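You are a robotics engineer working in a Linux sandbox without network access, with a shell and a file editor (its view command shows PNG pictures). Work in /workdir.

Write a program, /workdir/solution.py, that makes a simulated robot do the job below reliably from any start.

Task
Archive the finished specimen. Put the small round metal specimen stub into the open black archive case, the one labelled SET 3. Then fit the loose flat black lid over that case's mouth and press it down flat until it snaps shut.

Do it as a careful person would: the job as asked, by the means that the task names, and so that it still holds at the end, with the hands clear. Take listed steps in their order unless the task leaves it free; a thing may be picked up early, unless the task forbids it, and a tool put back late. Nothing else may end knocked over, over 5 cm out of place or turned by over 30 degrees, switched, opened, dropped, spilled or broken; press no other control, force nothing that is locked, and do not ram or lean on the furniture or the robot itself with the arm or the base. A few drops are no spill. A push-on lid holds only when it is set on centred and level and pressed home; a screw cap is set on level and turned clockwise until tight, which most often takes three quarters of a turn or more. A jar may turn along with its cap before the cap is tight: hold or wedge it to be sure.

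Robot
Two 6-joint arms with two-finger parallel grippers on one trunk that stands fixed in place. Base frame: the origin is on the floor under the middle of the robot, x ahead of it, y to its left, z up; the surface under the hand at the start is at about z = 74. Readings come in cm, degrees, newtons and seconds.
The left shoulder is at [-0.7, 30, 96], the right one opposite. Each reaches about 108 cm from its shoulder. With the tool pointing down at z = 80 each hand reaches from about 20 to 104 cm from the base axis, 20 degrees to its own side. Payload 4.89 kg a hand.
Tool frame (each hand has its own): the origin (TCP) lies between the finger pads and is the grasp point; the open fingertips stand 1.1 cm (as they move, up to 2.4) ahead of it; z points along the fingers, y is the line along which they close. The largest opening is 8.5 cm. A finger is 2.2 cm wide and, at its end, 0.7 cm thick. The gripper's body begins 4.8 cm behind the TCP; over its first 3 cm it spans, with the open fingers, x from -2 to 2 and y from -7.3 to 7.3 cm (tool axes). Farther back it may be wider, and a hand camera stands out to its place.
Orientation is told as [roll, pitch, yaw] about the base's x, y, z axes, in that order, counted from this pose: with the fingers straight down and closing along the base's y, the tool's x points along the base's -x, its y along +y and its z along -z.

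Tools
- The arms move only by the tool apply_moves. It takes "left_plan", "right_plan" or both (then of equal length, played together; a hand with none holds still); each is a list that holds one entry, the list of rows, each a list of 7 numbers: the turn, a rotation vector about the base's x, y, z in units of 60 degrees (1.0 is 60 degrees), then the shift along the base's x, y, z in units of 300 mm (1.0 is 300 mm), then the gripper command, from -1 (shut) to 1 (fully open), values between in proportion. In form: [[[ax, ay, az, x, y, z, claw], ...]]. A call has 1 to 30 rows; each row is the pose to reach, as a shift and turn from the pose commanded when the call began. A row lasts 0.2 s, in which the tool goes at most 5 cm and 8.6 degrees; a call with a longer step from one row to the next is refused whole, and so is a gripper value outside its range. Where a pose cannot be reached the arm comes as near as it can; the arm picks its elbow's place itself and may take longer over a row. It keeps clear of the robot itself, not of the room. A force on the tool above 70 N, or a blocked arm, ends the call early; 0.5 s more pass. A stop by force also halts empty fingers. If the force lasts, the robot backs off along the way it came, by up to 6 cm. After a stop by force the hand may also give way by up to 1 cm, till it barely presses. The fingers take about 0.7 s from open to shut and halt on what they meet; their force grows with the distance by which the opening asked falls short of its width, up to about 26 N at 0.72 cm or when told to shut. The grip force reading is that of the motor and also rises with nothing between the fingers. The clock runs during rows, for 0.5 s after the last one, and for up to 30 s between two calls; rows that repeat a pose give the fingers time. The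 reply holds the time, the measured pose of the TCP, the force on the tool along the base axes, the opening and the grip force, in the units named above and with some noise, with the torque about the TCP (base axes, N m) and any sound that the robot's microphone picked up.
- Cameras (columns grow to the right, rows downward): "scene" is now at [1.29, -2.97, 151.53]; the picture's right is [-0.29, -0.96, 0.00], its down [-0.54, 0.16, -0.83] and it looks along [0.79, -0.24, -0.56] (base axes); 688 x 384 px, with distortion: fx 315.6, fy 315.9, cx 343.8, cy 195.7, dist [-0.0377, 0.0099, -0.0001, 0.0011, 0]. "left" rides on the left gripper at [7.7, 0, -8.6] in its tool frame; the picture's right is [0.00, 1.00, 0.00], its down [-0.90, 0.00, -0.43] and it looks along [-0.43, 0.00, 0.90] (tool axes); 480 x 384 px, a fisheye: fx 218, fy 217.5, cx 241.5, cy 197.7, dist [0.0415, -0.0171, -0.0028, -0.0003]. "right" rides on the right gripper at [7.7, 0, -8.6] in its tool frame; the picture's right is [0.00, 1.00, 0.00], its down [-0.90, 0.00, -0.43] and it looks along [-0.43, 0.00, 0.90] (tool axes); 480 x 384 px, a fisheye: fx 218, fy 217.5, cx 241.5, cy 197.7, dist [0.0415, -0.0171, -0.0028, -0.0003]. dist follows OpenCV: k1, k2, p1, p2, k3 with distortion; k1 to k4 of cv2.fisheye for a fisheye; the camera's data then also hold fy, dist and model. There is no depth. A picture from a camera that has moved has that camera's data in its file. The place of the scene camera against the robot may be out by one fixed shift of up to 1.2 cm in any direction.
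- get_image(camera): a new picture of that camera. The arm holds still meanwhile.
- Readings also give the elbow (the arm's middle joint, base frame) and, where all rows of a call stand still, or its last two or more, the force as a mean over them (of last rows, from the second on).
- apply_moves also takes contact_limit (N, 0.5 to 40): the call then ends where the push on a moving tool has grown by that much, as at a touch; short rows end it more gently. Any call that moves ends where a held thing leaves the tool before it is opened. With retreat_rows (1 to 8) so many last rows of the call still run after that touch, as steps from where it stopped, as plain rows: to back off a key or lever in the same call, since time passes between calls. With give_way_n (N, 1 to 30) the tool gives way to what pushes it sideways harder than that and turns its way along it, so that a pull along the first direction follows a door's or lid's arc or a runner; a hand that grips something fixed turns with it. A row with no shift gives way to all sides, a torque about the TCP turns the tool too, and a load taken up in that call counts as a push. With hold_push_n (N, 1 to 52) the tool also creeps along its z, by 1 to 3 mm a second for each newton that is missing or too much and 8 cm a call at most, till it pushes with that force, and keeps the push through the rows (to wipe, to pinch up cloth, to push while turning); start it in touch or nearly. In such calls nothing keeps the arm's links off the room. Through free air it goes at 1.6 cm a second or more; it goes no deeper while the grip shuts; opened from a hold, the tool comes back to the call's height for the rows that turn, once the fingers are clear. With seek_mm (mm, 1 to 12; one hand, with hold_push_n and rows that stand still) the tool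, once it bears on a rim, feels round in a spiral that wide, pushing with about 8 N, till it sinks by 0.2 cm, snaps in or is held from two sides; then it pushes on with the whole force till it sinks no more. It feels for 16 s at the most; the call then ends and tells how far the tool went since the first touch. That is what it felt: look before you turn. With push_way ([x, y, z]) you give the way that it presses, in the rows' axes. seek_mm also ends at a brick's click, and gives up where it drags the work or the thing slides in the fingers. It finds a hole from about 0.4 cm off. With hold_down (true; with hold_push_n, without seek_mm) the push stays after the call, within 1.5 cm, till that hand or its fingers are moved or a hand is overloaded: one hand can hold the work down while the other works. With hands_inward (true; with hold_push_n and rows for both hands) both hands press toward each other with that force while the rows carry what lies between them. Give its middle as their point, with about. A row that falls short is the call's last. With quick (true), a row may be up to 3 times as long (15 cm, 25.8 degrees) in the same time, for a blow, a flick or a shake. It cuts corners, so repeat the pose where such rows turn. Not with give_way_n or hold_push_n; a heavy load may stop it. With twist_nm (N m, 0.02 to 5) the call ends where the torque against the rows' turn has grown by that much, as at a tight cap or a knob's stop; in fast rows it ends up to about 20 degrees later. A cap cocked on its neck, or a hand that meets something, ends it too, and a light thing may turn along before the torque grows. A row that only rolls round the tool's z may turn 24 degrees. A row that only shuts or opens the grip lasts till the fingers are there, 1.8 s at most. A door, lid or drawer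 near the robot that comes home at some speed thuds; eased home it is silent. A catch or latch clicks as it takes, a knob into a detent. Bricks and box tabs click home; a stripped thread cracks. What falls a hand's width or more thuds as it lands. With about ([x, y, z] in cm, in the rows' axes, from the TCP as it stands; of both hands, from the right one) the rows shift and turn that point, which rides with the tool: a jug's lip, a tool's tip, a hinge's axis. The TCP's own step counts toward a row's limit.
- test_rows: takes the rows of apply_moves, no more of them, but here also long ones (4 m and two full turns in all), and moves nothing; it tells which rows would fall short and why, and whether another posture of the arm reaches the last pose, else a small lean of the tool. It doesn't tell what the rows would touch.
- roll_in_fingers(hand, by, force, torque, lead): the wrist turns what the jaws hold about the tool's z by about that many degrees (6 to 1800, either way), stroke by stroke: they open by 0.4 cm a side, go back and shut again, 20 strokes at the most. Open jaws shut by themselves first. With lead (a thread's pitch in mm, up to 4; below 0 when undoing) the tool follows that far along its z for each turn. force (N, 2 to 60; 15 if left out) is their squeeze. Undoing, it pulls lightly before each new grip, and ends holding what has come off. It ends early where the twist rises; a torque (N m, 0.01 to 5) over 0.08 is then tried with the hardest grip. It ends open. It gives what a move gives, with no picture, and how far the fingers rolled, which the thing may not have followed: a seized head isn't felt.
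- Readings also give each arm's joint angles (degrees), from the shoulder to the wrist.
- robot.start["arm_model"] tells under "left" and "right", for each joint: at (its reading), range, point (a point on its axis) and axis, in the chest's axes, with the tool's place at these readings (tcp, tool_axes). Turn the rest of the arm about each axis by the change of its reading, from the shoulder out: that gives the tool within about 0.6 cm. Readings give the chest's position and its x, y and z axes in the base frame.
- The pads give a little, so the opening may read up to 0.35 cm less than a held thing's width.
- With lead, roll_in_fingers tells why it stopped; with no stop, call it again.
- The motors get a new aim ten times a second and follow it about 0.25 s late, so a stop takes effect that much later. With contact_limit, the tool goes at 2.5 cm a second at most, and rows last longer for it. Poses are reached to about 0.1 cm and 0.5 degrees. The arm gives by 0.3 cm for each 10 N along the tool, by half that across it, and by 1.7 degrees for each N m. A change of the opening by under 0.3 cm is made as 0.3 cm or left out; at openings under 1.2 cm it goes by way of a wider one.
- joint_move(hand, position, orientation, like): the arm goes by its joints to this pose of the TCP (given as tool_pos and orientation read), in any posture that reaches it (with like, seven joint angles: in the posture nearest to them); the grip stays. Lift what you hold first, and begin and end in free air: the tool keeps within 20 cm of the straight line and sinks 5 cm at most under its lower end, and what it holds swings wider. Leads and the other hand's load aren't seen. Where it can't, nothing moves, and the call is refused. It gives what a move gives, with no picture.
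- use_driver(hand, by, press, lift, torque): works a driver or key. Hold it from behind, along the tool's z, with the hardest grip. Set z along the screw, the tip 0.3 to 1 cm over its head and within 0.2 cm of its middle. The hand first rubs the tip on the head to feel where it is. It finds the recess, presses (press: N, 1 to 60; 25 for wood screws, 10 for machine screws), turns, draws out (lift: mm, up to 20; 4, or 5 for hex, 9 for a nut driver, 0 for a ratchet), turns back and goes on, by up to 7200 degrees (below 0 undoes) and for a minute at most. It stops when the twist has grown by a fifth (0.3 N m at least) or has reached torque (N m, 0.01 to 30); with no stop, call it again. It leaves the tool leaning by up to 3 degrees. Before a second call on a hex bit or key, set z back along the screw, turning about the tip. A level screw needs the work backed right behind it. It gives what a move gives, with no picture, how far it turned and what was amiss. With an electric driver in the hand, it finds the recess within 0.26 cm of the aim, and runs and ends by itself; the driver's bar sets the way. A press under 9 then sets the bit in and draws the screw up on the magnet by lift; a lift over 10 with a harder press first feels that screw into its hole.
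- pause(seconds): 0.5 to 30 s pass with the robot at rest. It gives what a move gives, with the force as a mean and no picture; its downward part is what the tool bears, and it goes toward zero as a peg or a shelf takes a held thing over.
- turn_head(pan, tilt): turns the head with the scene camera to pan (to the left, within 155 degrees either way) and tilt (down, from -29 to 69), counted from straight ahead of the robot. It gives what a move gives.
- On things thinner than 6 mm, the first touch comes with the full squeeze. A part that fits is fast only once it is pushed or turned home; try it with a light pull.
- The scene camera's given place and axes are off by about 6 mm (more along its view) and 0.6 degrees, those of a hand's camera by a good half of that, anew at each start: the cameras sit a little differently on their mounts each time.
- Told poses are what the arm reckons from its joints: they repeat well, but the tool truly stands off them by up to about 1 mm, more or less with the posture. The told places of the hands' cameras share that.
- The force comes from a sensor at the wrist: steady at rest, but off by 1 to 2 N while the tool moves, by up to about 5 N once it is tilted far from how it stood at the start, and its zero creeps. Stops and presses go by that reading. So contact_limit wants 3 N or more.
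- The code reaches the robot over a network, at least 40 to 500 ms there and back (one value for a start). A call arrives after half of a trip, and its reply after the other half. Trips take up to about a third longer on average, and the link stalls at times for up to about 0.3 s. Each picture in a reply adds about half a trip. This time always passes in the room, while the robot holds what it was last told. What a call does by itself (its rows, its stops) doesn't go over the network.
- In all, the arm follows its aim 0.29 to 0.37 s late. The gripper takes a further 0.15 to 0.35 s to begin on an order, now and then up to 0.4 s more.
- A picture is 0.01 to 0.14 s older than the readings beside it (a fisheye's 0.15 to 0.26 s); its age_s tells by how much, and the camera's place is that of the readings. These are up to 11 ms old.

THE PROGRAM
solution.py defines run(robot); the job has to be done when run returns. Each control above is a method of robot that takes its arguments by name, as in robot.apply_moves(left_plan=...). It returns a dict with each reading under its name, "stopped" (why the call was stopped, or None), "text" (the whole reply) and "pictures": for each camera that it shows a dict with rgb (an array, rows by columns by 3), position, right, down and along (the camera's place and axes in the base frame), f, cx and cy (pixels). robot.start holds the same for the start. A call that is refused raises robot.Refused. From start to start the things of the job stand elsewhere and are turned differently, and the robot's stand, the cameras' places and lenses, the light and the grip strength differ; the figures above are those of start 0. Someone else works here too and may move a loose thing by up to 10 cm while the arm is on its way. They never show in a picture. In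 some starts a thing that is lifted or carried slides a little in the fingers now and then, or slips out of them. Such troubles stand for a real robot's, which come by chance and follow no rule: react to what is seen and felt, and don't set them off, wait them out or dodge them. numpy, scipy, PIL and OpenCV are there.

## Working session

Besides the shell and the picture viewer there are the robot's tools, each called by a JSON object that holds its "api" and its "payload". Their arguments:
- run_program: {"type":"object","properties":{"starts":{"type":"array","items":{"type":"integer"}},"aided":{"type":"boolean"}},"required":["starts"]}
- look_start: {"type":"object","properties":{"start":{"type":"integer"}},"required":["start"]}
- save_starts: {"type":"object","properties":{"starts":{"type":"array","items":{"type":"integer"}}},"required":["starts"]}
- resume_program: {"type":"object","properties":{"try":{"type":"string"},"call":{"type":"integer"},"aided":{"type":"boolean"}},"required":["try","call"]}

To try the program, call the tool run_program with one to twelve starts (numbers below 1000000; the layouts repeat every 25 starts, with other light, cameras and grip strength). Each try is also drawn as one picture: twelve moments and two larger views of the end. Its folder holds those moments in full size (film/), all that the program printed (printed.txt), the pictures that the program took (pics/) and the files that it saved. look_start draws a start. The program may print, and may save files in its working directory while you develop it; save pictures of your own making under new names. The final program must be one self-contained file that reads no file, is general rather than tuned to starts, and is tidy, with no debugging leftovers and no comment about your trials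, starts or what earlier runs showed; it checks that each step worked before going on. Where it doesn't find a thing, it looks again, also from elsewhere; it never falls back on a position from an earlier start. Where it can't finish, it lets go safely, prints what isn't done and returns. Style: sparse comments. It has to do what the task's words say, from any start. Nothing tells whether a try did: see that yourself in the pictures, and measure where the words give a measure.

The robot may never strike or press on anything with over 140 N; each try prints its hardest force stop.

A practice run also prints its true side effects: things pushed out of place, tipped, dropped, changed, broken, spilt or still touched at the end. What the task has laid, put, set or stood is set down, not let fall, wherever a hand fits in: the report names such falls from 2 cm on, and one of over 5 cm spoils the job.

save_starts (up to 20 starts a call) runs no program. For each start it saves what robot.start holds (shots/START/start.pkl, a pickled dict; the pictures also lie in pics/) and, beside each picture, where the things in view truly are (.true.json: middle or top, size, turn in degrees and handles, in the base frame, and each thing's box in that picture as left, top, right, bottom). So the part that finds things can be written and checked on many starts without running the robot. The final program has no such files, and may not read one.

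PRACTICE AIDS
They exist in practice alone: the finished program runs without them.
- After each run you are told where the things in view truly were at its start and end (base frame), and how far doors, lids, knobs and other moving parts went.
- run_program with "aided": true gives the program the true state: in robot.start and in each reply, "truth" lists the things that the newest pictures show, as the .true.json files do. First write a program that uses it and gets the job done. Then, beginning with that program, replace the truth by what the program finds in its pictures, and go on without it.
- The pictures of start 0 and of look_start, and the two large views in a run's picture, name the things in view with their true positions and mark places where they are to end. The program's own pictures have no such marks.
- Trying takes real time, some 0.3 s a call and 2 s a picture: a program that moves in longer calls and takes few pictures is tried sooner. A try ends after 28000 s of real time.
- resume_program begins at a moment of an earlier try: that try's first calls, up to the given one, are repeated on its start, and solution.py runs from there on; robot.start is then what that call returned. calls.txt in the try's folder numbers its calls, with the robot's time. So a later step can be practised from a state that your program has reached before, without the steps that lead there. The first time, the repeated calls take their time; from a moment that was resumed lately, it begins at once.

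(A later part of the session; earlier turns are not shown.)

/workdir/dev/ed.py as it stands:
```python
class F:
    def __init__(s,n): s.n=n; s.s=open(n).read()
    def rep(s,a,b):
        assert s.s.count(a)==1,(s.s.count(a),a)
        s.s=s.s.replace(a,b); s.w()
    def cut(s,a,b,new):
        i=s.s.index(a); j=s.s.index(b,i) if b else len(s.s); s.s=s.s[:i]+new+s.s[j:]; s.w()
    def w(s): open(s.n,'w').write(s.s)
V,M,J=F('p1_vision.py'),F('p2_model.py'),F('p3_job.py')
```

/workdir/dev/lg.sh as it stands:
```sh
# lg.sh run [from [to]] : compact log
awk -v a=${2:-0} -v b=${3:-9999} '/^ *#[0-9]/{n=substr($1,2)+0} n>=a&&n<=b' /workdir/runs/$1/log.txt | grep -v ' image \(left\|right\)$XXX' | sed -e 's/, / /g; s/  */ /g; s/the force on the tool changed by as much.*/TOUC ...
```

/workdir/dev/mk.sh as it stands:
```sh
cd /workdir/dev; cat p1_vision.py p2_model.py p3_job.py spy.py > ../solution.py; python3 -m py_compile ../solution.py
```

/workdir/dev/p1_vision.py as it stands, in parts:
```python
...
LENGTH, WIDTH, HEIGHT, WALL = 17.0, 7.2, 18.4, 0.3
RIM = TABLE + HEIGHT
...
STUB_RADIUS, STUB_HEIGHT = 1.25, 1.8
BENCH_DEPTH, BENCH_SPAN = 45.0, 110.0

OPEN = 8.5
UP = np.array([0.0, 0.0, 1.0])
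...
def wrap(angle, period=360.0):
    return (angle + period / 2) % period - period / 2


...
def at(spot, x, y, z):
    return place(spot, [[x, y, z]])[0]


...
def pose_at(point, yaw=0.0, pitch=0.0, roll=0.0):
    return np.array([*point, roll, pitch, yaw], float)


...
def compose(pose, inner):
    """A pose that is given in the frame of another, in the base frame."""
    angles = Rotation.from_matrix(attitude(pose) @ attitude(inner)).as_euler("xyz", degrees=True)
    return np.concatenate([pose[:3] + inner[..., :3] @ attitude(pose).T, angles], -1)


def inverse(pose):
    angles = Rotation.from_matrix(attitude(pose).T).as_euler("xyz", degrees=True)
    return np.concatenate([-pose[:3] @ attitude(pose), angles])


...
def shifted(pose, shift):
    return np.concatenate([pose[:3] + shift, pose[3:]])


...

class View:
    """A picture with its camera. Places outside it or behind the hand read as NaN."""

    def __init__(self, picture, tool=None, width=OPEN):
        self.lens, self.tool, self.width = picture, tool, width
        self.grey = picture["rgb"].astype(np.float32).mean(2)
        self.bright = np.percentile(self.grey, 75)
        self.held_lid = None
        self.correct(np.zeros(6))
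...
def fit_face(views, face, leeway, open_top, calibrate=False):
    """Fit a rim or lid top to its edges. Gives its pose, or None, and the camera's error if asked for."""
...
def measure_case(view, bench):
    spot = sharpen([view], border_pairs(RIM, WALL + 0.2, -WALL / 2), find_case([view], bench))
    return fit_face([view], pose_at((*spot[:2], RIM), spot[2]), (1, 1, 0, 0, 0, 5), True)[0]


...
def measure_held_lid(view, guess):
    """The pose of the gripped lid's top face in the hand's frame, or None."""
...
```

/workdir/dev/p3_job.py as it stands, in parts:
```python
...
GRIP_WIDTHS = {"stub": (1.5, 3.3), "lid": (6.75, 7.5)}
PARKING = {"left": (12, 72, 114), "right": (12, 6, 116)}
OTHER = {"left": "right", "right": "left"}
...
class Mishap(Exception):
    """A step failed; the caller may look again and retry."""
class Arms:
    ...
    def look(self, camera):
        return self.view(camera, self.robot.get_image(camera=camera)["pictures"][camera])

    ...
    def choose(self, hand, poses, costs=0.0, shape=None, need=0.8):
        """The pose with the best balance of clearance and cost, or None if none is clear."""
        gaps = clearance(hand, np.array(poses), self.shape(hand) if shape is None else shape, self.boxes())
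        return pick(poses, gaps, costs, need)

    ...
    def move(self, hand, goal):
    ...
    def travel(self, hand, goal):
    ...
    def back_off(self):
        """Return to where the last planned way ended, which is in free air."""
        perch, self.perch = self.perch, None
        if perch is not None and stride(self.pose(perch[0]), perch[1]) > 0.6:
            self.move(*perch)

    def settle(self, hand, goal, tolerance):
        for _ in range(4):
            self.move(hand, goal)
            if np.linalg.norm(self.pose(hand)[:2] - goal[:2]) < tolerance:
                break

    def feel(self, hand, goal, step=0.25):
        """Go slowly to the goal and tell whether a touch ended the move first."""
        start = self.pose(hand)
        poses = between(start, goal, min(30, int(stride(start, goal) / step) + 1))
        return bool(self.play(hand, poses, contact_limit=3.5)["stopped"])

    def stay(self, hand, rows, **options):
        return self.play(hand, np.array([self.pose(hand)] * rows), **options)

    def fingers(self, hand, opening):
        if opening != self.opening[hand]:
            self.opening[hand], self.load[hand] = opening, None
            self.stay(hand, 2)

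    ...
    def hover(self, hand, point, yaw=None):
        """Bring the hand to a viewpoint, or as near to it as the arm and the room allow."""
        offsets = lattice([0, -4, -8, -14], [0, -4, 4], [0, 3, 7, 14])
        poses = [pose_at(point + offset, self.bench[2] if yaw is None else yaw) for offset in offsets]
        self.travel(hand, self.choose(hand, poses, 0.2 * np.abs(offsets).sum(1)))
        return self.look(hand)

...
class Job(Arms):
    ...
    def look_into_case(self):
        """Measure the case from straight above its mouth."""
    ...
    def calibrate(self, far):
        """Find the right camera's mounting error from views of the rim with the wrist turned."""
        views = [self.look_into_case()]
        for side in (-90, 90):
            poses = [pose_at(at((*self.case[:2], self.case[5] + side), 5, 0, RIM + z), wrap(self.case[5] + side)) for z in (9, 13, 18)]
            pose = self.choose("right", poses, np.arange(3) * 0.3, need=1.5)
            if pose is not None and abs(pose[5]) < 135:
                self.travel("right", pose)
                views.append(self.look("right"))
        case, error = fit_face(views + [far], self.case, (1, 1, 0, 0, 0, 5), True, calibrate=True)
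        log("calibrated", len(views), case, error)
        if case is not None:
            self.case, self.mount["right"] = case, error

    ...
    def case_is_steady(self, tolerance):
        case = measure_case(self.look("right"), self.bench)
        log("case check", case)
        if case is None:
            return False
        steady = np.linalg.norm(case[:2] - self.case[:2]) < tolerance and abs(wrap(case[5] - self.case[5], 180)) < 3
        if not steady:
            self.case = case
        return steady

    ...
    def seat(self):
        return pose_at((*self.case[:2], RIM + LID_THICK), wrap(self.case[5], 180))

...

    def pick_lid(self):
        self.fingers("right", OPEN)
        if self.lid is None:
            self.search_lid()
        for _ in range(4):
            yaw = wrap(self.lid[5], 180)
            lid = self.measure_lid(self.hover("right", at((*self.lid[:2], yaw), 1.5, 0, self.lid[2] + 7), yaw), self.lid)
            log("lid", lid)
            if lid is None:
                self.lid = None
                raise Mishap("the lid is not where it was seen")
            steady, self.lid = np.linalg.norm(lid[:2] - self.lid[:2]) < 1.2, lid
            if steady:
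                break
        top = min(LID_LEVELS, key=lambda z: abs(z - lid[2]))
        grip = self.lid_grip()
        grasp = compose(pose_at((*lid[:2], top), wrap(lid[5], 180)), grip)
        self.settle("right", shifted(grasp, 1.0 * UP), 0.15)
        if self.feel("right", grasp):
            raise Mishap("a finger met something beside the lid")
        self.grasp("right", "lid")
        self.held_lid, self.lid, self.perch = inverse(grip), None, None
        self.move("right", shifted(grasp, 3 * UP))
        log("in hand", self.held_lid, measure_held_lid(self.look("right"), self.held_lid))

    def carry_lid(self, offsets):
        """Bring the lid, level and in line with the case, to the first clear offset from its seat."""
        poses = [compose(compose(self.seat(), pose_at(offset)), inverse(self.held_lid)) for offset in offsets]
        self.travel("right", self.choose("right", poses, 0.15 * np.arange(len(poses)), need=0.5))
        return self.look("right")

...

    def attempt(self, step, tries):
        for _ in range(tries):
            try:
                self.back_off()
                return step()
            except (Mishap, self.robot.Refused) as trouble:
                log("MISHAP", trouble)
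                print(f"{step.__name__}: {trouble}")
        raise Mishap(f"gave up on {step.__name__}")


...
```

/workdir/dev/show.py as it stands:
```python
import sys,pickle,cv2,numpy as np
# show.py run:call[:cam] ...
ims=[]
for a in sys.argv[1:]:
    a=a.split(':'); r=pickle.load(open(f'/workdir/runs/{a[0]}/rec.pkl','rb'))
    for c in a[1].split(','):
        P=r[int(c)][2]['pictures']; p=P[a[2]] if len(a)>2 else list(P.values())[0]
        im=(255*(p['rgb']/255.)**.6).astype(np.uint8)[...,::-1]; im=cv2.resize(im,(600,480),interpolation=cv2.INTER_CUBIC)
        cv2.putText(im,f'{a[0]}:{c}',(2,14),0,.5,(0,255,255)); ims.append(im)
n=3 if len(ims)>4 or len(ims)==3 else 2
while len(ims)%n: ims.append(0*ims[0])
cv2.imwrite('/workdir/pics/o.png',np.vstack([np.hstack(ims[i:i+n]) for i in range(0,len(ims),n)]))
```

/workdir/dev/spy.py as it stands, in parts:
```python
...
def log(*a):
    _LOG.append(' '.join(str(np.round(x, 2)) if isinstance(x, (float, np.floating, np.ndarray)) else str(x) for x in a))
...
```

```bash
cd /workdir/dev && cat > /tmp/e.py <<'EOF'
from ed import *
J.rep('''            if pose is not None and abs(pose[5]) < 135:
                self.travel("right", pose)
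                views.append(self.look("right"))
''','''            if pose is not None and abs(pose[5]) < 135:
                self.travel("right", pose)
                views.append(self.look("right"))
        yaw = wrap(self.case[5], 180)
        views.append(self.hover("right", at((*self.case[:2], yaw), 2, 12, RIM + 7), yaw))
''')
J.cut('''    def carry_lid(self, offsets):''','''    def attempt(''','''    def lid_poses(self, offsets):
        """Clear poses that hold the lid level and in line with the case, at these offsets from its seat."""
        for offset in offsets:
            pose = compose(compose(self.seat(), pose_at(offset)), inverse(self.held_lid))
            if self.choose("right", [pose], need=0.5) is not None:
                yield pose

    def watch_case(self):
        """Look past the held lid; if the case has been moved, measure it anew from two viewpoints."""
        views = []
        for pose in self.lid_poses(SIDE_VIEWS):
            self.travel("right", pose)
            view = self.look("right")
            view.held_lid = compose(view.tool, self.held_lid)
            case = measure_case(view, self.bench)
            log("side", case)
            if case is None:
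                continue
            if same_place(case, self.case, 0.5):
                both = fit_face(views + [view], case, CASE_LEEWAY, True)[0] if views else self.case
                self.case = case if both is None else both
                return
            self.case, views = case, [view]
        raise Mishap("the case was not seen beside the lid")

    def place_lid(self):
        """Measure how the lid sits in the fingers, then set it on the rim."""
        for pose in self.lid_poses(OVERHANGS):
            self.travel("right", pose)
            held = measure_held_lid(self.look("right"), self.held_lid)
            log("in hand", held)
            if held is not None:
                break
        else:
            raise Mishap("the lid's place in the hand was not seen")
        self.held_lid = held
        goal = compose(self.seat(), inverse(held))
        self.move("right", shifted(goal, 2 * UP))
        self.perch = "right", shifted(goal, 2.5 * UP)
        self.settle("right", shifted(goal, 0.8 * UP), 0.07)
        if not self.feel("right", shifted(goal, -0.6 * UP), 0.1):
            raise Mishap("the lid did not meet the case")
        log("seat", self.pose("right") - goal)

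    def press_lid(self):
        for force in (22, 36, 50):
            if "snap" in str(self.stay("right", 6, hold_push_n=force, push_way=[0, 0, -1]).get("heard")):
                self.shut = True
                break
        self.stay("right", 6, hold_push_n=1.5, push_way=[0, 0, -1])
        if not self.shut:
            raise Mishap("the lid did not snap")
        self.fingers("right", WIDTH + 0.4)

    def shut_case(self):
        if self.shut:
            return
        if self.load["right"] is None:
            self.fingers("right", OPEN)
            self.look_into_case()
            self.pick_lid()
        self.watch_case()
        self.place_lid()
        self.press_lid()
        self.back_off()

''')
J.rep('''    def pick_lid(self):
        self.fingers("right", OPEN)
''','''    def pick_lid(self):
''')
J.rep('''PARKING = {''','''SIDE_VIEWS = ((2, 13, 4), (2, -13, 4), (2, 15, 8), (-2, 12, 4), (-2, -16, 12), (2, 18, 13), (-8, 16, 10))
OVERHANGS = ((-4, 0, 2.5), (-4, 0, 5), (-7, 0, 5), (-12, 0, 5))
PARKING = {''')
J.rep('''        steady = np.linalg.norm(case[:2] - self.case[:2]) < tolerance and abs(wrap(case[5] - self.case[5], 180)) < 3
''','''        steady = same_place(case, self.case, tolerance)
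''')
J.rep('''self.case, (1, 1, 0, 0, 0, 5), True, calibrate''','''self.case, CASE_LEEWAY, True, calibrate''')
V.rep('''spot[2]), (1, 1, 0, 0, 0, 5), True)[0]''','''spot[2]), CASE_LEEWAY, True)[0]''')
V.rep('''BENCH_DEPTH, BENCH_SPAN = 45.0, 110.0
''','''BENCH_DEPTH, BENCH_SPAN = 45.0, 110.0
CASE_LEEWAY = (1, 1, 0, 0, 0, 5)
''')
V.rep('''class View:''','''def same_place(one, other, tolerance):
    return np.linalg.norm(one[:2] - other[:2]) < tolerance and abs(wrap(one[5] - other[5], 180)) < 5 * tolerance


class View:''')
EOF
python3 -c "exec(open('/tmp/e.py').read())" && bash mk.sh
```

```text
(no output)
```

{"api": "run_program", "payload": {"starts": [0,1,5,2,3,4]}}

```text
start 0: the program ran to its end; ended at 136 s after 60 calls; force stops 0; side effects: stub g4 is still touched; picture: runs/019_start0/film.png
truly, at the start (base frame, cm): specimen stub middle [84.7, 21.2, 74.9], turned 99.0 degrees; slide archive case middle [75.0, -17.4, 83.2], turned -90.0 degrees; sputter coater lid middle [62.8, -54.5, 115.4], turned to -0.0 degrees (shut 0.0, open 88.0); sputter coater power switch middle [44.3, -45.0, 88.5], turned to -0.0 degrees (shut 0.0, open 36.0); slide archive case lid middle [75.0, -9.2, 92.7], turned -90.0 degrees; slide archive case lid middle [75.0, -1.0, 92.7], turned -90.0 degrees
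truly, at the end (base frame, cm): specimen stub middle [56.3, -21.2, 113.9], turned 99.0 degrees; slide archive case middle [75.0, -17.4, 83.2], turned -90.0 degrees; slide archive case lid middle [75.0, -9.2, 92.7], turned -90.0 degrees; sputter coater lid middle [62.8, -54.5, 115.4], turned to -0.0 degrees (shut 0.0, open 88.0); slide archive case lid middle [75.0, -1.0, 92.7], turned -90.0 degrees; sputter coater power switch middle [44.3, -45.0, 88.5], turned to -0.0 degrees (shut 0.0, open 36.0); slide archive case middle [75.0, -9.2, 83.2], turned -90.0 degrees; printed sheet middle [59.0, 37.0, 74.0], its own corners [[49.7, 22.0, 74.1], [71.2, 24.2, 74.0], [68.3, 52.0, 74.0], [46.8, 49.7, 74.0]], 100% lying open; slide archive case lid middle [54.0, -5.0, 77.8], turned -90.0 degrees; ring binder middle [69.0, 9.5, 88.5], turned -90.0 degrees; filament box middle [54.0, -5.0, 75.7], turned 0.0 degrees; slide archive case middle [75.0, -1.0, 83.2], turned -90.0 degrees
truly, parts that move: sputter coater lid turns from 0 (shut) to 88 (open) degrees: -0 at the start, -0 to -0 on the way, -0 at the end; sputter coater power switch turns from 0 (shut) to 36 (open) degrees: -0 at the start, -0 to -0 on the way, -0 at the end; plastic tower top drawer slides from 0 (shut) to 260 (open) mm: 0 at the start, 0 to 0 on the way, 0 at the end
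store_stub: the hand is not in the case's mouth
store_stub: the hand is not in the case's mouth
store_stub: the hand is not in the case's mouth
store_stub: the hand is not in the case's mouth
store_stub: the hand is not in the case's mouth
gave up on store_stub

start 1: the program ran to its end; ended at 162 s after 73 calls; force stops 0; side effects: none; picture: runs/019_start1/film.png
truly, at the start (base frame, cm): specimen stub middle [76.8, 12.2, 74.9], turned 97.0 degrees; slide archive case middle [73.0, -26.3, 83.2], turned 84.0 degrees; sputter coater lid middle [62.8, -59.5, 115.4], turned to -0.0 degrees (shut 0.0, open 88.0); sputter coater power switch middle [44.3, -50.0, 88.5], turned to -0.0 degrees (shut 0.0, open 36.0); sputter coater timer knob middle [44.7, -62.0, 88.0], turned to 0.0 degrees (shut 0.0, open 180.0)
truly, at the end (base frame, cm): specimen stub middle [73.1, -25.8, 75.2], turned 95.0 degrees; slide archive case middle [73.0, -26.3, 83.2], turned 84.0 degrees; slide archive case lid middle [73.0, -26.3, 92.7], turned -96.0 degrees; slide archive case lid middle [75.0, -14.2, 92.7], turned -90.0 degrees; sputter coater lid middle [62.8, -59.5, 115.4], turned to -0.0 degrees (shut 0.0, open 88.0); slide archive case lid middle [75.0, -6.0, 92.7], turned -90.0 degrees; sputter coater power switch middle [44.3, -50.0, 88.5], turned to -0.0 degrees (shut 0.0, open 36.0); slide archive case middle [75.0, -14.2, 83.2], turned -90.0 degrees; printed sheet middle [59.0, 32.0, 74.0], its own corners [[49.7, 17.0, 74.1], [71.2, 19.2, 74.0], [68.3, 47.0, 74.0], [46.8, 44.7, 74.0]], 100% lying open; ring binder middle [69.0, 4.5, 88.5], turned -90.0 degrees; filament box middle [54.0, -10.0, 75.7], turned 0.0 degrees; slide archive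 case middle [75.0, -6.0, 83.2], turned -90.0 degrees
truly, parts that move: sputter coater lid turns from 0 (shut) to 88 (open) degrees: -0 at the start, -0 to -0 on the way, -0 at the end; sputter coater power switch turns from 0 (shut) to 36 (open) degrees: -0 at the start, -0 to -0 on the way, -0 at the end; sputter coater timer knob turns from 0 (shut) to 180 (open) degrees: 0 at the start, 0 to 0 on the way, 0 at the end; plastic tower top drawer slides from 0 (shut) to 260 (open) mm: 0 at the start, 0 to 0 on the way, 0 at the end

start 5: the program ran to its end; ended at 190 s after 89 calls; force stops 0; side effects: none; picture: runs/019_start5/film.png
truly, at the start (base frame, cm): specimen stub middle [67.7, 17.4, 74.9], turned -62.0 degrees; slide archive case middle [82.4, -24.1, 83.2], turned 84.0 degrees; sputter coater lid middle [67.8, -54.5, 115.4], turned to -0.0 degrees (shut 0.0, open 88.0); sputter coater power switch middle [49.3, -45.0, 88.5], turned to -0.0 degrees (shut 0.0, open 36.0); ring binder middle [74.0, 9.5, 88.5], turned -90.0 degrees; slide archive case lid middle [80.0, -1.0, 92.7], turned -90.0 degrees; sputter coater timer knob middle [49.7, -57.0, 88.0], turned to 0.0 degrees (shut 0.0, open 180.0); sputter coater pump button middle [41.8, -48.0, 80.7], slid to -0.0 (shut 0.0, open 0.3); slide archive case lid middle [80.0, -9.2, 92.7], turned -90.0 degrees; slide archive case lid middle [59.0, -5.0, 77.8], turned -90.0 degrees
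truly, at the end (base frame, cm): specimen stub middle [56.5, 13.2, 75.2], turned -19.0 degrees; slide archive case middle [82.4, -24.1, 83.2], turned 84.0 degrees; slide archive case lid middle [80.0, -9.2, 92.7], turned -90.0 degrees; sputter coater lid middle [67.8, -54.5, 115.4], turned to -0.0 degrees (shut 0.0, open 88.0); slide archive case lid middle [80.0, -1.0, 92.7], turned -90.0 degrees; sputter coater power switch middle [49.3, -45.0, 88.5], turned to -0.0 degrees (shut 0.0, open 36.0); slide archive case middle [80.0, -9.2, 83.2], turned -90.0 degrees; printed sheet middle [64.0, 37.0, 74.0], its own corners [[54.7, 22.0, 74.1], [76.2, 24.3, 74.0], [73.3, 52.0, 74.0], [51.8, 49.7, 74.0]], 100% lying open; slide archive case lid middle [59.0, -5.0, 77.8], turned -90.0 degrees; ring binder middle [74.0, 9.5, 88.5], turned -90.0 degrees; filament box middle [59.0, -5.0, 75.7], turned 0.0 degrees; slide archive case middle [80.0, -1.0, 83.2], turned -90.0 degrees
truly, parts that move: sputter coater lid turns from 0 (shut) to 88 (open) degrees: -0 at the start, -0 to -0 on the way, -0 at the end; sputter coater power switch turns from 0 (shut) to 36 (open) degrees: -0 at the start, -0 to -0 on the way, -0 at the end; sputter coater timer knob turns from 0 (shut) to 180 (open) degrees: 0 at the start, 0 to 0 on the way, 0 at the end; sputter coater pump button slides from 0 (shut) to 3 (open) mm: -0 at the start, -0 to -0 on the way, -0 at the end; plastic tower top drawer slides from 0 (shut) to 260 (open) mm: 0 at the start, 0 to 0 on the way, 0 at the end; sputter coater coat button slides from 0 (shut) to 3 (open) mm: -0 at the start, -0 to -0 on the way, -0 at the end; sputter coater vent button slides from 0 (shut) to 3 (open) mm: -0 at the start, -0 to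 -0 on the way, -0 at the end
store_stub: the stub slipped out of the right hand
store_stub: the stub is not where it was seen
store_stub: the stub is not where it was seen
store_stub: the stub is not where it was seen
store_stub: the stub is not where it was seen
gave up on store_stub

start 2: the program ran to its end; ended at 179 s after 89 calls; force stops 0; side effects: none; picture: runs/019_start2/film.png
truly, at the start (base frame, cm): specimen stub middle [95.6, 33.3, 74.9], turned 17.0 degrees; slide archive case middle [77.8, -25.1, 83.2], turned 81.0 degrees; sputter coater lid middle [72.8, -59.5, 115.4], turned to -0.0 degrees (shut 0.0, open 88.0); sputter coater power switch middle [54.3, -50.0, 88.5], turned to -0.0 degrees (shut 0.0, open 36.0); slide archive case lid middle [85.0, -14.2, 92.7], turned -90.0 degrees
truly, at the end (base frame, cm): specimen stub middle [81.0, -27.1, 75.2], turned 174.0 degrees; slide archive case middle [77.7, -25.1, 83.2], turned 81.0 degrees; slide archive case lid middle [85.0, -14.2, 92.7], turned -90.0 degrees; sputter coater lid middle [72.8, -59.5, 115.4], turned to -0.0 degrees (shut 0.0, open 88.0); slide archive case lid middle [85.0, -6.0, 92.7], turned -90.0 degrees; sputter coater power switch middle [54.3, -50.0, 88.5], turned to -0.0 degrees (shut 0.0, open 36.0); slide archive case middle [85.0, -14.2, 83.2], turned -90.0 degrees; printed sheet middle [69.0, 32.0, 74.0], its own corners [[59.7, 17.0, 74.1], [81.2, 19.2, 74.0], [78.3, 47.0, 74.0], [56.8, 44.7, 74.0]], 100% lying open; slide archive case lid middle [64.0, -10.0, 77.8], turned -90.0 degrees; ring binder middle [79.0, 4.5, 88.5], turned -90.0 degrees; filament box middle [64.0, -10.0, 75.7], turned 0.0 degrees; slide archive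 case middle [85.0, -6.0, 83.2], turned -90.0 degrees
truly, parts that move: sputter coater lid turns from 0 (shut) to 88 (open) degrees: -0 at the start, -0 to -0 on the way, -0 at the end; sputter coater power switch turns from 0 (shut) to 36 (open) degrees: -0 at the start, -0 to -0 on the way, -0 at the end; sputter coater timer knob turns from 0 (shut) to 180 (open) degrees: 0 at the start, 0 to 0 on the way, 0 at the end; sputter coater pump button slides from 0 (shut) to 3 (open) mm: -0 at the start, -0 to -0 on the way, -0 at the end; plastic tower top drawer slides from 0 (shut) to 260 (open) mm: 0 at the start, 0 to 0 on the way, 0 at the end; sputter coater coat button slides from 0 (shut) to 3 (open) mm: -0 at the start, -0 to -0 on the way, -0 at the end; sputter coater vent button slides from 0 (shut) to 3 (open) mm: -0 at the start, -0 to -0 on the way, -0 at the end
store_stub: the stub slipped out of the left hand
store_stub: the stub slipped out of the right hand
store_stub: the right hand missed the stub
store_stub: the right hand missed the stub
store_stub: the right hand missed the stub
gave up on store_stub

start 3: the program ran to its end; ended at 160 s after 80 calls; force stops 0; side effects: none; picture: runs/019_start3/film.png
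truly, at the start (base frame, cm): specimen stub middle [84.8, 41.4, 74.9], turned -97.0 degrees; slide archive case middle [59.1, -26.9, 83.2], turned 123.0 degrees; sputter coater lid middle [67.8, -59.5, 115.4], turned to -0.0 degrees (shut 0.0, open 88.0); sputter coater power switch middle [49.3, -50.0, 88.5], turned to -0.0 degrees (shut 0.0, open 36.0); slide archive case lid middle [80.0, -14.2, 92.7], turned -90.0 degrees; slide archive case lid middle [80.0, -6.0, 92.7], turned -90.0 degrees; sputter coater timer knob middle [49.7, -62.0, 88.0], turned to 0.0 degrees (shut 0.0, open 180.0); slide archive case middle [80.0, -14.2, 83.2], turned -90.0 degrees; slide archive case lid middle [59.0, -10.0, 77.8], turned -90.0 degrees; sputter coater pump button middle [41.7, -53.0, 80.7], slid to -0.0 (shut 0.0, open 0.3); ring binder middle [74.0, 4.5, 88.5], turned -90.0 degrees
truly, at the end (base frame, cm): specimen stub middle [59.5, -26.0, 75.2], turned 90.0 degrees; slide archive case middle [59.0, -26.9, 83.2], turned 123.0 degrees; slide archive case lid middle [59.0, -26.9, 92.7], turned -57.0 degrees; slide archive case lid middle [80.0, -14.2, 92.7], turned -90.0 degrees; sputter coater lid middle [67.8, -59.5, 115.4], turned to -0.0 degrees (shut 0.0, open 88.0); slide archive case lid middle [80.0, -6.0, 92.7], turned -90.0 degrees; sputter coater power switch middle [49.3, -50.0, 88.5], turned to -0.0 degrees (shut 0.0, open 36.0); slide archive case middle [80.0, -14.2, 83.2], turned -90.0 degrees; printed sheet middle [64.0, 32.0, 74.0], its own corners [[54.7, 17.0, 74.1], [76.2, 19.2, 74.0], [73.3, 47.0, 74.0], [51.8, 44.7, 74.0]], 100% lying open; ring binder middle [74.0, 4.5, 88.5], turned -90.0 degrees; filament box middle [59.0, -10.0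, 75.7], turned 0.0 degrees; slide archive case middle [80.0, -6.0, 83.2], turned -90.0 degrees
truly, parts that move: sputter coater lid turns from 0 (shut) to 88 (open) degrees: -0 at the start, -0 to -0 on the way, -0 at the end; sputter coater power switch turns from 0 (shut) to 36 (open) degrees: -0 at the start, -0 to -0 on the way, -0 at the end; sputter coater timer knob turns from 0 (shut) to 180 (open) degrees: 0 at the start, 0 to 0 on the way, 0 at the end; sputter coater pump button slides from 0 (shut) to 3 (open) mm: -0 at the start, -0 to -0 on the way, -0 at the end; sputter coater coat button slides from 0 (shut) to 3 (open) mm: -0 at the start, -0 to -0 on the way, -0 at the end; plastic tower top drawer slides from 0 (shut) to 260 (open) mm: 0 at the start, 0 to 0 on the way, 0 at the end
store_stub: the right hand missed the stub

start 4: the program ran to its end; ended at 213 s after 103 calls; force stops 0; side effects: none; picture: runs/019_start4/film.png
truly, at the start (base frame, cm): specimen stub middle [78.7, 32.9, 74.9], turned 174.0 degrees; slide archive case middle [66.5, -21.8, 83.2], turned 114.0 degrees; sputter coater lid middle [62.8, -54.5, 115.4], turned to -0.0 degrees (shut 0.0, open 88.0); ring binder middle [69.0, 9.5, 88.5], turned -90.0 degrees; sputter coater power switch middle [44.3, -45.0, 88.5], turned to -0.0 degrees (shut 0.0, open 36.0); slide archive case lid middle [75.0, -1.0, 92.7], turned -90.0 degrees; slide archive case lid middle [75.0, -9.2, 92.7], turned -90.0 degrees; sputter coater timer knob middle [44.7, -57.0, 88.0], turned to 0.0 degrees (shut 0.0, open 180.0)
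truly, at the end (base frame, cm): specimen stub middle [65.0, -21.3, 75.2], turned 74.0 degrees; slide archive case middle [66.4, -21.8, 83.2], turned 114.0 degrees; slide archive case lid middle [66.4, -21.8, 92.7], turned -66.0 degrees; slide archive case lid middle [75.0, -9.2, 92.7], turned -90.0 degrees; sputter coater lid middle [62.8, -54.5, 115.4], turned to -0.0 degrees (shut 0.0, open 88.0); slide archive case lid middle [75.0, -1.0, 92.7], turned -90.0 degrees; sputter coater power switch middle [44.3, -45.0, 88.5], turned to -0.0 degrees (shut 0.0, open 36.0); slide archive case middle [75.0, -9.2, 83.2], turned -90.0 degrees; printed sheet middle [59.0, 37.0, 74.0], its own corners [[49.7, 22.0, 74.1], [71.2, 24.3, 74.0], [68.3, 52.0, 74.0], [46.8, 49.7, 74.0]], 100% lying open; ring binder middle [69.0, 9.5, 88.5], turned -90.0 degrees; filament box middle [54.0, -5.0, 75.7], turned 1.0 degrees; slide archive case middle [75.0, -1.0, 83.2], turned -90.0 degrees
truly, parts that move: sputter coater lid turns from 0 (shut) to 88 (open) degrees: -0 at the start, -0 to -0 on the way, -0 at the end; sputter coater power switch turns from 0 (shut) to 36 (open) degrees: -0 at the start, -0 to -0 on the way, -0 at the end; sputter coater timer knob turns from 0 (shut) to 180 (open) degrees: 0 at the start, 0 to 0 on the way, 0 at the end; plastic tower top drawer slides from 0 (shut) to 260 (open) mm: 0 at the start, 0 to 0 on the way, 0 at the end; sputter coater pump button slides from 0 (shut) to 3 (open) mm: -0 at the start, -0 to -0 on the way, -0 at the end
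shut_case: the lid slipped out of the right hand
shut_case: the lid slipped out of the right hand
```

```bash
cd /workdir/dev && bash lg.sh 019_start0 36 46| cut -c1-150; echo; bash lg.sh 019_start5 36 56| cut -c1-170; echo; bash lg.sh 019_start2 24 70| cut -c1-170 | grep -v "image"
```

```text
 #36 t83.9 r [49.94 14.61 76.91] [-0.1 -10.4 0.0] w2.4 g26.0 F[0.1 -0.4 0.7] 
 #37 t85.3 r [49.78 14.62 78.88] [0.1 -9.9 0.0] w2.4 g25.6 F[-0.2 0.1 -0.5] 
insertion [ 74.87 -16.8 90.48 -12. -8. 89.98]
 #38 t90.5 r [53.25 -5.21 99.57] [0.1 -9.9 0.0] w2.4 g25.6 F[0.3 0.2 0.0] 
 #39 t96.1 r [72.91 -18.08 99.61] [-12.1 -7.9 89.9] w2.4 g26.0 F[0.5 0.5 0.2] 
 #40 image right
case check [ 74.92 -17.42 92.4 0. -0. 0.02]
 #41 t100.0 r [74.11 -17.23 93.77] [-12.1 -7.9 89.9] w2.4 g25.6 F[0.1 -0.3 -0.4] CL 
 #42 image right
case check None
MISHAP the hand is not in the case's mouth
 #43 t102.2 r [72.97 -18.15 99.65] [-11.7 -8.1 89.9] w2.4 g26.2 F[0.3 0.5 -0.1] 
insertion [ 74.87 -16.8 90.48 -12. -8. 89.98]
 #44 image right
case check [ 74.95 -17.41 92.4 0. -0. 0.04]
 #45 t107.0 r [74.14 -17.31 93.75] [-12.1 -7.9 89.9] w2.4 g25.7 F[0.1 -0.1 0.3] CL 
 #46 image right
case check None
MISHAP the hand is not in the case's mouth

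 #36 image right
stub near [55.25 14.39 74.9 ] 0.97
 #37 t84.9 r [54.25 14.43 80.38] [0.0 -10.3 0.0] w5.24 g0.1 F[0.1 -0.3 0.0] 
 #38 t87.8 r [54.88 14.39 76.96] [0.4 -10.1 -0.1] w5.24 g0.1 F[-0.2 0.5 0.3] CL 
 #39 t89.6 r [54.87 14.38 76.94] [0.4 -10.0 -0.1] w2.44 g34.9 F[-0.1 -0.2 -0.4] 
 #40 t91.0 r [54.92 14.39 78.83] [-0.1 -10.1 0.0] w2.44 g34.5 F[-0.3 -0.1 -0.3] 
insertion [ 80.75 -24.56 91.98 12. -8. -96.11]
 #41 t94.1 r [55.93 8.12 85.61] [0.0 -10.1 0.1] w0.0 g27.8 F[0.3 0.2 -1.1] row 7  the held thing left the tool; the commanded pose is now the measured one 
 #42 t95.8 pause r [55.93 8.12 85.6] [-0.1 -10.1 0.0] w0.0 g28.3 F[-0.2 0.3 -0.7] ['seconds'] 
MISHAP the stub slipped out of the right hand
 #43 t100.0 r [61.19 -21.12 116.02] [0.2 -0.2 0.3] w0.0 g28.1 F[-0.2 0.1 -0.5] 
 #44 t101.8 l [61.07 44.88 114.04] [0.1 0.2 -0.2] w8.48 g0.0 F[-0.4 -0.3 1.0] 
 #45 t104.5 l [75.1 30.84 113.02] [0.1 0.3 -0.2] w8.48 g0.1 F[-0.3 0.0 0.0] 
 #46 image left
spot stub [57.34 14.68 0.1 ] 0.47
 #47 t107.5 l [61.12 44.97 113.93] [0.0 -0.3 0.3] w8.48 g0.1 F[-0.4 0.2 0.3] 
 #48 t109.3 r [61.2 -21.11 116.02] [0.1 -0.2 0.3] w5.24 g0.1 F[-0.4 -0.1 -0.1] 
 #49 t110.9 r [58.16 -17.16 116.04] [0.0 -9.8 -0.1] w5.24 g0.1 F[0.2 0.2 -0.5] 
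 #50 t115.3 r [56.05 14.7 82.69] [0.0 -9.8 -0.1] w5.24 g0.0 F[-0.1 0.0 -0.2] 
 #51 image right
stub near [48.24 7.69 74.9 ] 0.8
 #52 t117.6 r [48.19 7.67 82.77] [0.0 -0.3 0.0] w5.24 g0.1 F[-0.3 -0.2 -0.2] 
 #53 image right
stub near [43.07 1.42 74.9 ] 0.56
MISHAP the stub is not where it was seen
 #54 t122.4 r [61.22 -21.12 115.97] [0.0 -0.1 0.0] w5.24 g0.1 F[-0.3 -0.1 -0.1] 
 #55 t125.0 l [75.08 30.87 112.98] [-0.2 -0.1 0.3] w8.48 g0.0 F[-0.3 -0.2 0.7] 
 #56 image left
spot stub [57.34 15.08 0.1 ] 0.43

 #24 t53.8 l [72.35 21.61 78.92] [0.2 -20.1 -0.1] w0.0 g29.4 F[0.4 -0.7 -1.5] row 14  the held thing left the tool; the commanded pose is now the measured one 
 #25 t55.4 pause r [66.04 -26.07 115.93] [0.3 -0.4 -0.1] w8.51 g0.0 F[0.1 -0.6 -0.5] ['seconds'] 
MISHAP the stub slipped out of the left hand
 #26 t57.5 l [72.35 21.61 78.92] [0.2 -20.0 -0.1] w8.51 g0.1 F[0.4 -0.6 -1.4] 
 #27 t61.0 l [79.99 25.88 112.99] [0.0 -0.2 -0.1] w8.51 g0.0 F[-0.3 -0.2 -0.3] 
spot stub [79.43 23.32 0.06] 0.98
 #29 t63.0 l [79.99 25.87 113.01] [0.0 -0.2 -0.1] w5.25 g0.0 F[-0.2 -0.5 -0.1] 
 #30 t66.3 l [79.42 23.35 82.72] [0.0 0.0 0.4] w5.25 g0.0 F[0.0 0.0 0.3] 
stub near [79.56 23.35 74.9 ] 1.0
 #32 t67.5 l [79.54 23.37 80.31] [0.0 0.0 -0.1] w5.25 g0.1 F[0.3 -0.2 0.3] 
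 #33 t70.2 l [79.61 23.35 76.7] [0.0 0.0 -0.1] w5.25 g0.0 F[-0.2 -0.5 0.3] CL 
 #34 t72.0 l [79.6 23.34 76.71] [0.0 0.0 -0.1] w2.43 g40.9 F[-0.3 -0.7 0.7] 
 #35 t73.3 l [79.61 23.33 78.71] [0.0 0.0 -0.1] w2.43 g40.8 F[-0.3 -0.8 -0.4] 
 #36 t76.2 l [63.0 19.92 78.73] [0.0 0.0 -0.1] w2.43 g40.6 F[0.3 -0.2 -0.2] 
 #37 t78.3 l [60.07 9.87 78.65] [0.0 0.0 -0.1] w2.43 g40.9 F[0.0 -0.4 -0.2] 
 #38 t82.1 l [60.01 9.88 76.72] [0.0 0.0 -0.1] w2.43 g40.9 F[0.2 0.0 0.7] CL row 16  TOUCH
 #39 t83.7 pause r [66.04 -26.07 115.93] [0.3 -0.4 -0.1] w8.51 g0.1 F[-0.4 -0.3 0.0] ['seconds'] 
 #40 t85.2 l [60.02 9.92 76.73] [0.0 0.0 0.4] w4.51 g0.0 F[0.2 -0.3 0.3] 
 #41 t86.7 l [60.02 9.92 82.74] [0.0 -0.1 0.4] w4.51 g0.0 F[0.5 -0.4 -0.2] 
 #42 t90.8 l [65.95 39.93 114.01] [-0.1 0.3 -0.1] w4.51 g0.1 F[0.0 -0.4 0.2] 
 #43 t92.6 r [66.04 -26.07 115.93] [0.3 -0.4 -0.1] w5.25 g0.1 F[0.0 0.2 0.1] 
 #44 t94.5 r [57.04 -16.15 115.91] [0.2 -0.4 -0.1] w5.25 g0.2 F[-0.4 -0.5 -0.3] 
 #45 t98.6 r [60.03 9.95 82.75] [-0.1 -0.1 -0.1] w5.25 g0.0 F[-0.3 -0.6 0.1] 
stub near [60. 10.02 74.9 ] 0.99
 #47 t99.9 r [60.03 9.96 80.28] [-0.1 -0.1 -0.1] w5.25 g0.1 F[0.3 -0.6 0.3] 
 #48 t102.6 r [60.02 10.05 76.7] [0.1 0.4 0.4] w5.25 g0.0 F[-0.6 -1.0 -0.7] CL 
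 #49 t104.3 r [60.01 10.06 76.69] [0.2 0.4 0.4] w2.43 g40.9 F[0.4 -0.5 -0.2] 
 #50 t105.6 r [60.03 10.03 78.76] [0.0 -0.1 -0.1] w2.43 g40.8 F[0.3 -0.5 -1.2] 
insertion [ 77.72 -25.1 85. 0. 0. 80.85]
 #51 t110.8 r [57.04 -10.12 99.85] [0.0 -0.1 -0.1] w2.43 g40.4 F[-0.2 0.4 -0.9] 
 #52 t115.4 r [77.72 -25.09 99.88] [-0.1 -0.2 80.5] w2.43 g40.8 F[-0.3 -0.2 -1.3] 
case check [ 77.74 -25.09 92.4 -0. -0. -9.21]
 #54 t119.0 r [77.74 -25.09 93.92] [-0.1 0.3 81.0] w2.43 g40.7 F[-0.7 -0.8 0.0] CL 
case check [ 77.76 -25.07 92.4 -0. 0. -9.43]
 #56 t122.3 r [77.68 -25.07 89.14] [0.4 -0.3 81.0] w0.0 g33.4 F[0.8 -0.7 1.1] CL row 13  the held thing left the tool; the commanded pose is now the measured one thud
 #57 t123.9 pause r [77.7 -25.08 89.13] [0.3 -0.1 81.0] w0.0 g32.3 F[0.2 -0.9 0.1] ['seconds'] 
MISHAP the stub slipped out of the right hand
 #58 t125.6 r [77.71 -25.09 99.9] [0.3 -0.2 81.0] w0.0 g33.1 F[0.4 0.0 -0.4] 
 #59 t130.1 r [66.06 -26.09 115.97] [-0.4 -0.2 -0.1] w0.0 g32.9 F[0.5 -0.6 -0.9] 
 #60 t131.8 l [65.95 39.91 114.01] [-0.1 0.3 -0.1] w8.51 g0.1 F[0.0 -0.3 0.8] 
 #61 t134.3 l [80.0 25.81 112.93] [0.0 0.0 -0.1] w8.51 g0.1 F[0.1 -0.2 0.6] 
spot stub [ 62.27 -21.9 0.06] 0.46
 #63 t137.1 l [66.04 40.03 114.02] [0.0 0.0 -0.1] w8.51 g0.1 F[0.1 -0.5 0.5] 
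 #64 t138.8 r [66.08 -26.1 116.06] [-0.4 -0.1 0.0] w5.2 g0.0 F[0.5 -0.9 -0.9] 
 #65 t142.3 r [62.21 -21.87 82.65] [0.0 0.2 -30.2] w5.2 g0.1 F[0.4 -0.3 0.4] 
stub near [ 53.56 -27.53 74.9 ] 0.72
 #67 t145.2 r [55.01 -27.57 82.75] [0.3 10.0 0.2] w5.2 g0.1 F[0.9 0.6 -0.3] 
stub near [ 52.8 -31.39 74.9 ] 0.79
 #69 t146.7 r [54.18 -31.36 82.79] [-0.1 10.1 0.1] w5.2 g0.0 F[1.0 0.4 0.5] 
stub near [ 52.85 -30.96 74.9 ] 0.7
```

```bash
cd /workdir/dev && bash lg.sh 019_start4 52 103| cut -c1-150 | grep -v image; python3 show.py 019_start5:46,51,53 019_start0:42 019_start2:61,66
```

```text
lid [54.05 -4.94 77.94 0. -0. 0.06]
 #53 t124.6 r [54.1 -4.99 80.25] [0.1 0.0 -0.3] w8.53 g0.1 F[0.5 0.3 0.1] 
 #54 t126.4 r [54.05 -4.91 79.26] [0.2 0.1 0.2] w8.53 g0.1 F[0.1 -0.4 -0.1] CL 
 #55 t128.1 r [54.06 -4.91 79.3] [-0.1 0.1 0.2] w7.21 g43.9 F[0.2 -0.1 0.8] 
 #56 t129.5 r [54.06 -4.9 82.19] [-0.1 0.1 0.2] w7.21 g43.8 F[0.0 0.1 -0.4] 
in hand [ 0. 0. -1.14 0. 0. 0. ] None
 #58 t131.9 r [53.34 -5.03 93.17] [0.1 -0.4 16.6] w4.72 g2.1 F[0.4 0.3 -0.2] row 7  the held thing left the tool; the commanded pose is now the measur
 #59 t133.6 pause r [53.33 -5.03 93.19] [0.1 -0.4 16.7] w0.0 g36.3 F[0.0 0.2 0.5] ['seconds'] 
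MISHAP the lid slipped out of the right hand
 #60 t135.8 r [53.33 -5.03 93.19] [0.1 -0.4 16.7] w8.53 g0.0 F[0.1 0.0 0.2] 
 #61 t138.7 r [69.24 -20.52 102.32] [0.0 0.0 23.8] w8.53 g0.0 F[-0.7 0.4 -0.6] 
into [ 66.48 -21.78 92.4 -0. 0. 23.95]
 #63 t142.1 r [56.11 -5.17 116.07] [0.0 -0.2 0.3] w8.53 g0.0 F[0.5 0.6 0.0] 
 #65 t144.8 r [66.21 -20.08 115.98] [0.0 -0.1 0.3] w8.53 g0.1 F[0.3 -0.3 -0.3] 
search lid [54.13 -4.12 78.1 0. 0. 7.63] 0.72
 #67 t149.5 r [55.62 -3.88 85.09] [0.0 0.3 7.3] w8.53 g0.0 F[0.0 -0.4 0.2] 
lid [53.62 -4.3 77.88 0. -0. 9.32]
 #69 t151.4 r [53.63 -4.34 80.25] [-0.2 -0.1 9.2] w8.53 g0.0 F[0.3 0.1 -0.4] 
 #70 t153.3 r [53.59 -4.33 79.22] [-0.2 -0.1 9.7] w8.53 g0.1 F[0.3 0.0 0.4] CL 
 #71 t155.8 r [53.59 -4.32 79.25] [0.3 0.0 9.7] w7.21 g45.0 F[0.3 -0.1 0.4] 
 #72 t157.4 r [53.63 -4.25 82.23] [-0.2 0.2 9.2] w5.16 g1.9 F[-0.3 0.3 -0.2] row 3  the held thing left the tool; the commanded pose is now the measur
 #73 t159.1 pause r [53.63 -4.26 82.24] [-0.2 0.2 9.2] w0.0 g35.6 F[-0.7 0.0 0.2] ['seconds'] 
MISHAP the lid slipped out of the right hand
 #74 t161.3 r [53.63 -4.26 82.24] [-0.2 0.2 9.2] w8.53 g0.0 F[-0.5 0.1 0.5] 
 #75 t164.4 r [65.16 -17.08 102.35] [-0.2 0.2 9.2] w8.53 g0.1 F[-0.2 -0.1 -0.2] 
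 #76 t166.2 r [69.23 -20.6 102.38] [0.1 -0.1 23.8] w8.53 g0.1 F[0.0 0.5 -0.4] 
into [ 66.55 -21.77 92.4 -0. 0. 24.04]
 #78 t169.6 r [56.09 -5.12 116.07] [-0.1 0.1 0.5] w8.53 g0.2 F[0.1 0.0 -0.3] 
 #80 t172.3 r [66.22 -20.1 116.0] [-0.1 0.2 0.0] w8.53 g0.0 F[0.2 0.2 0.6] 
search lid [54.13 -4.12 78.1 0. 0. 15.13] 0.75
 #82 t177.0 r [55.58 -3.67 85.06] [0.1 0.1 14.9] w8.53 g0.0 F[0.4 0.3 0.6] 
lid [53.82 -4.06 77.89 -0. -0. 11.69]
 #84 t179.0 r [53.82 -4.06 80.24] [-0.1 -0.2 11.9] w8.53 g0.0 F[0.8 0.2 0.3] 
 #85 t180.8 r [53.83 -4.07 79.23] [-0.1 -0.1 11.8] w8.53 g0.0 F[0.1 0.7 0.5] CL 
 #86 t183.4 r [53.82 -4.06 79.25] [-0.1 -0.1 11.8] w7.21 g44.4 F[0.2 0.3 0.0] 
 #87 t184.8 r [53.82 -4.08 82.27] [0.1 0.2 11.3] w7.21 g44.3 F[0.4 0.0 -0.4] 
in hand [ 0. 0. -1.14 0. 0. 0. ] None
 #89 t188.0 r [53.12 -5.11 98.15] [-0.1 -0.2 24.3] w7.21 g44.2 F[0.6 0.1 -0.5] 
 #90 t190.3 r [63.06 -9.11 98.13] [0.0 -0.2 23.9] w7.21 g44.6 F[1.0 0.2 -0.7] 
side [ 66.54 -21.72 92.4 0. -0. 23.75]
 #92 t192.9 r [65.2 -17.1 98.11] [0.3 0.2 23.9] w7.21 g44.1 F[0.6 0.7 -0.1] 
 #93 t194.8 r [62.88 -23.42 96.67] [-0.3 0.0 24.4] w7.21 g44.4 F[0.6 -0.1 -0.3] 
in hand [ 0. -0.01 -1.37 0. 0.28 -0.14]
 #95 t197.0 r [66.55 -21.72 96.33] [0.1 -0.3 23.9] w7.21 g44.4 F[0.0 -0.3 -0.2] 
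 #96 t198.2 r [66.52 -21.79 95.16] [0.1 -0.2 24.3] w7.21 g44.4 F[-0.4 0.0 0.0] 
 #97 t201.6 r [66.52 -21.8 94.31] [0.0 -0.2 24.4] w7.21 g44.0 F[0.4 0.5 1.0] CL row 13  TOUCH
 #98 t203.2 pause r [66.52 -21.8 94.31] [0.0 -0.2 24.3] w7.21 g44.4 F[0.4 0.5 0.7] ['seconds'] 
seat [-0.01 -0.04 -0.06 0. 0.08 0.12]
 #99 t205.3 r [66.5 -21.81 94.18] [-0.1 -0.2 24.3] w7.21 g44.7 F[-5.2 -3.8 21.5] ['hold_push_n' 'push_way'] snap
 #100 t207.3 r [66.52 -21.77 94.19] [-0.1 -0.2 24.3] w7.21 g44.3 F[0.3 0.6 0.3] ['hold_push_n' 'push_way'] 
 #101 t209.0 r [66.51 -21.73 94.09] [-0.1 -0.2 24.3] w7.68 g0.1 F[0.0 0.3 0.0] 
 #102 t210.5 r [66.48 -21.75 96.86] [-0.1 -0.2 24.3] w7.68 g0.1 F[0.5 0.4 -0.1] 
 #103 t213.1 r [56.24 -21.13 116.06] [0.3 -0.1 -0.1] w7.68 g0.2 F[0.0 -0.4 0.2] Traceback (most recent call last):
  File "/workdir/dev/show.py", line 7, in <module>
    P=r[int(c)][2]['pictures']; p=P[a[2]] if len(a)>2 else list(P.values())[0]
                                                           ~~~~~~~~~~~~~~~~^^^
IndexError: list index out of range
```

View /workdir/pics/o.png

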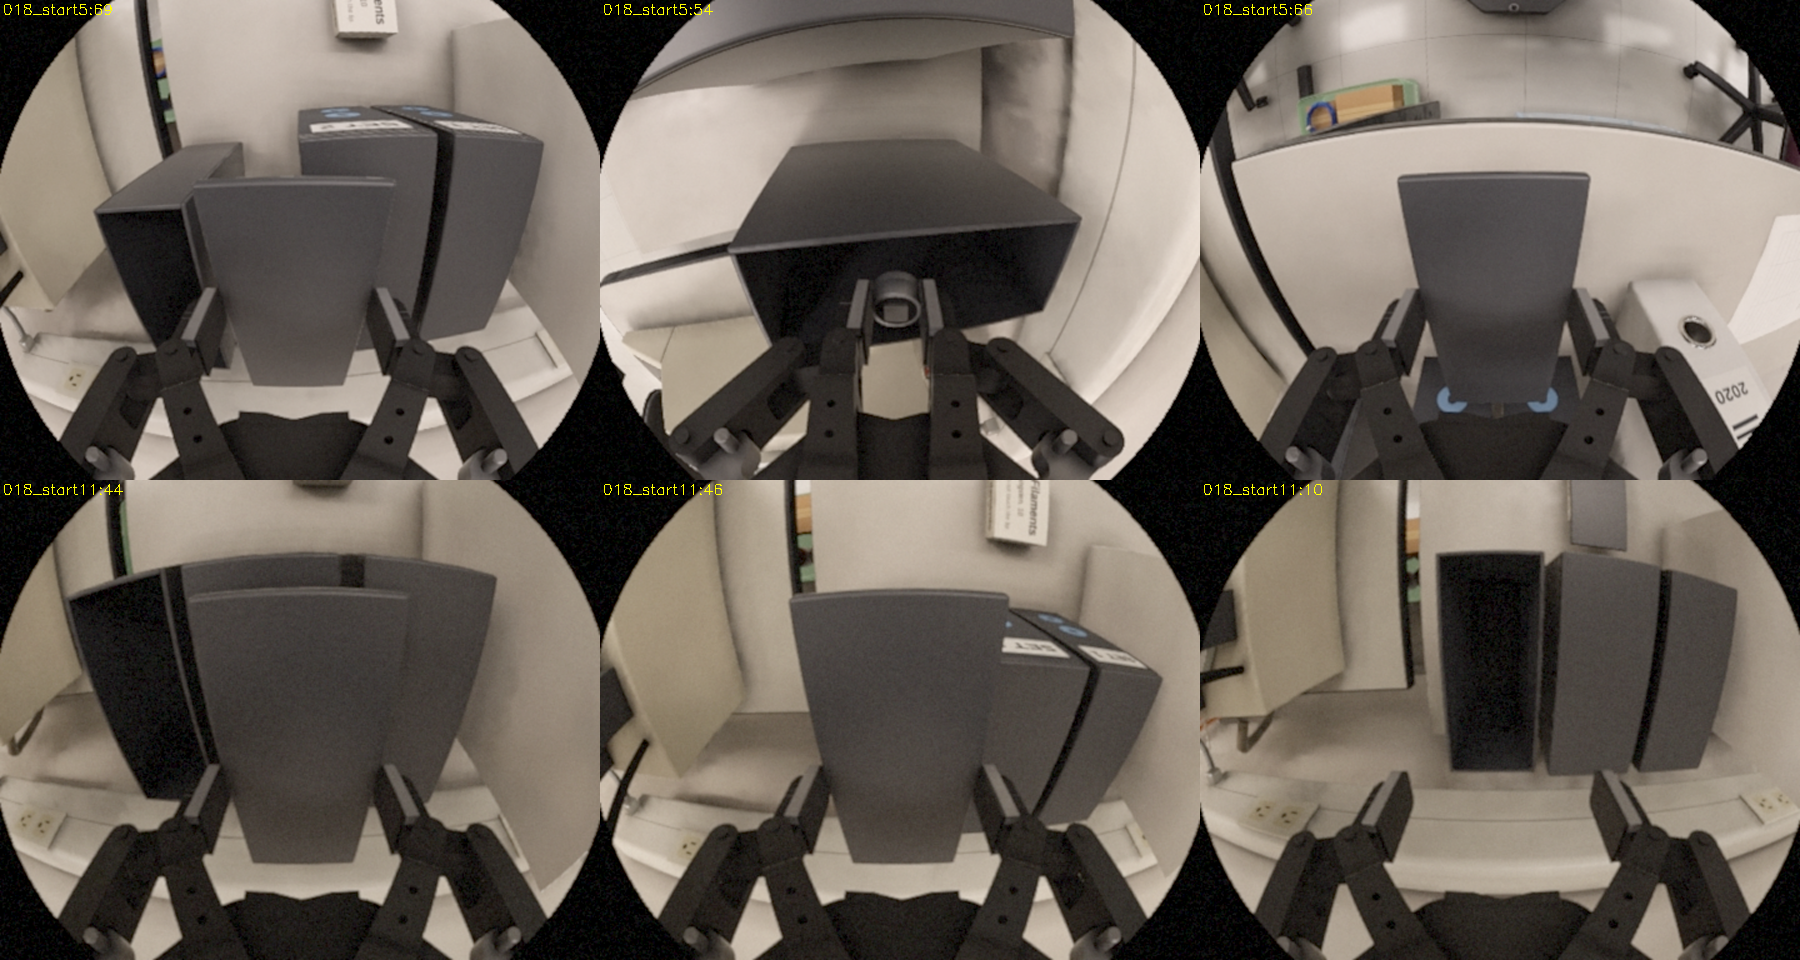

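```bash
cd /workdir/dev && python3 show.py 019_start5:46,51,53 019_start0:42 019_start4:57,68
```

```text
(no output)
```

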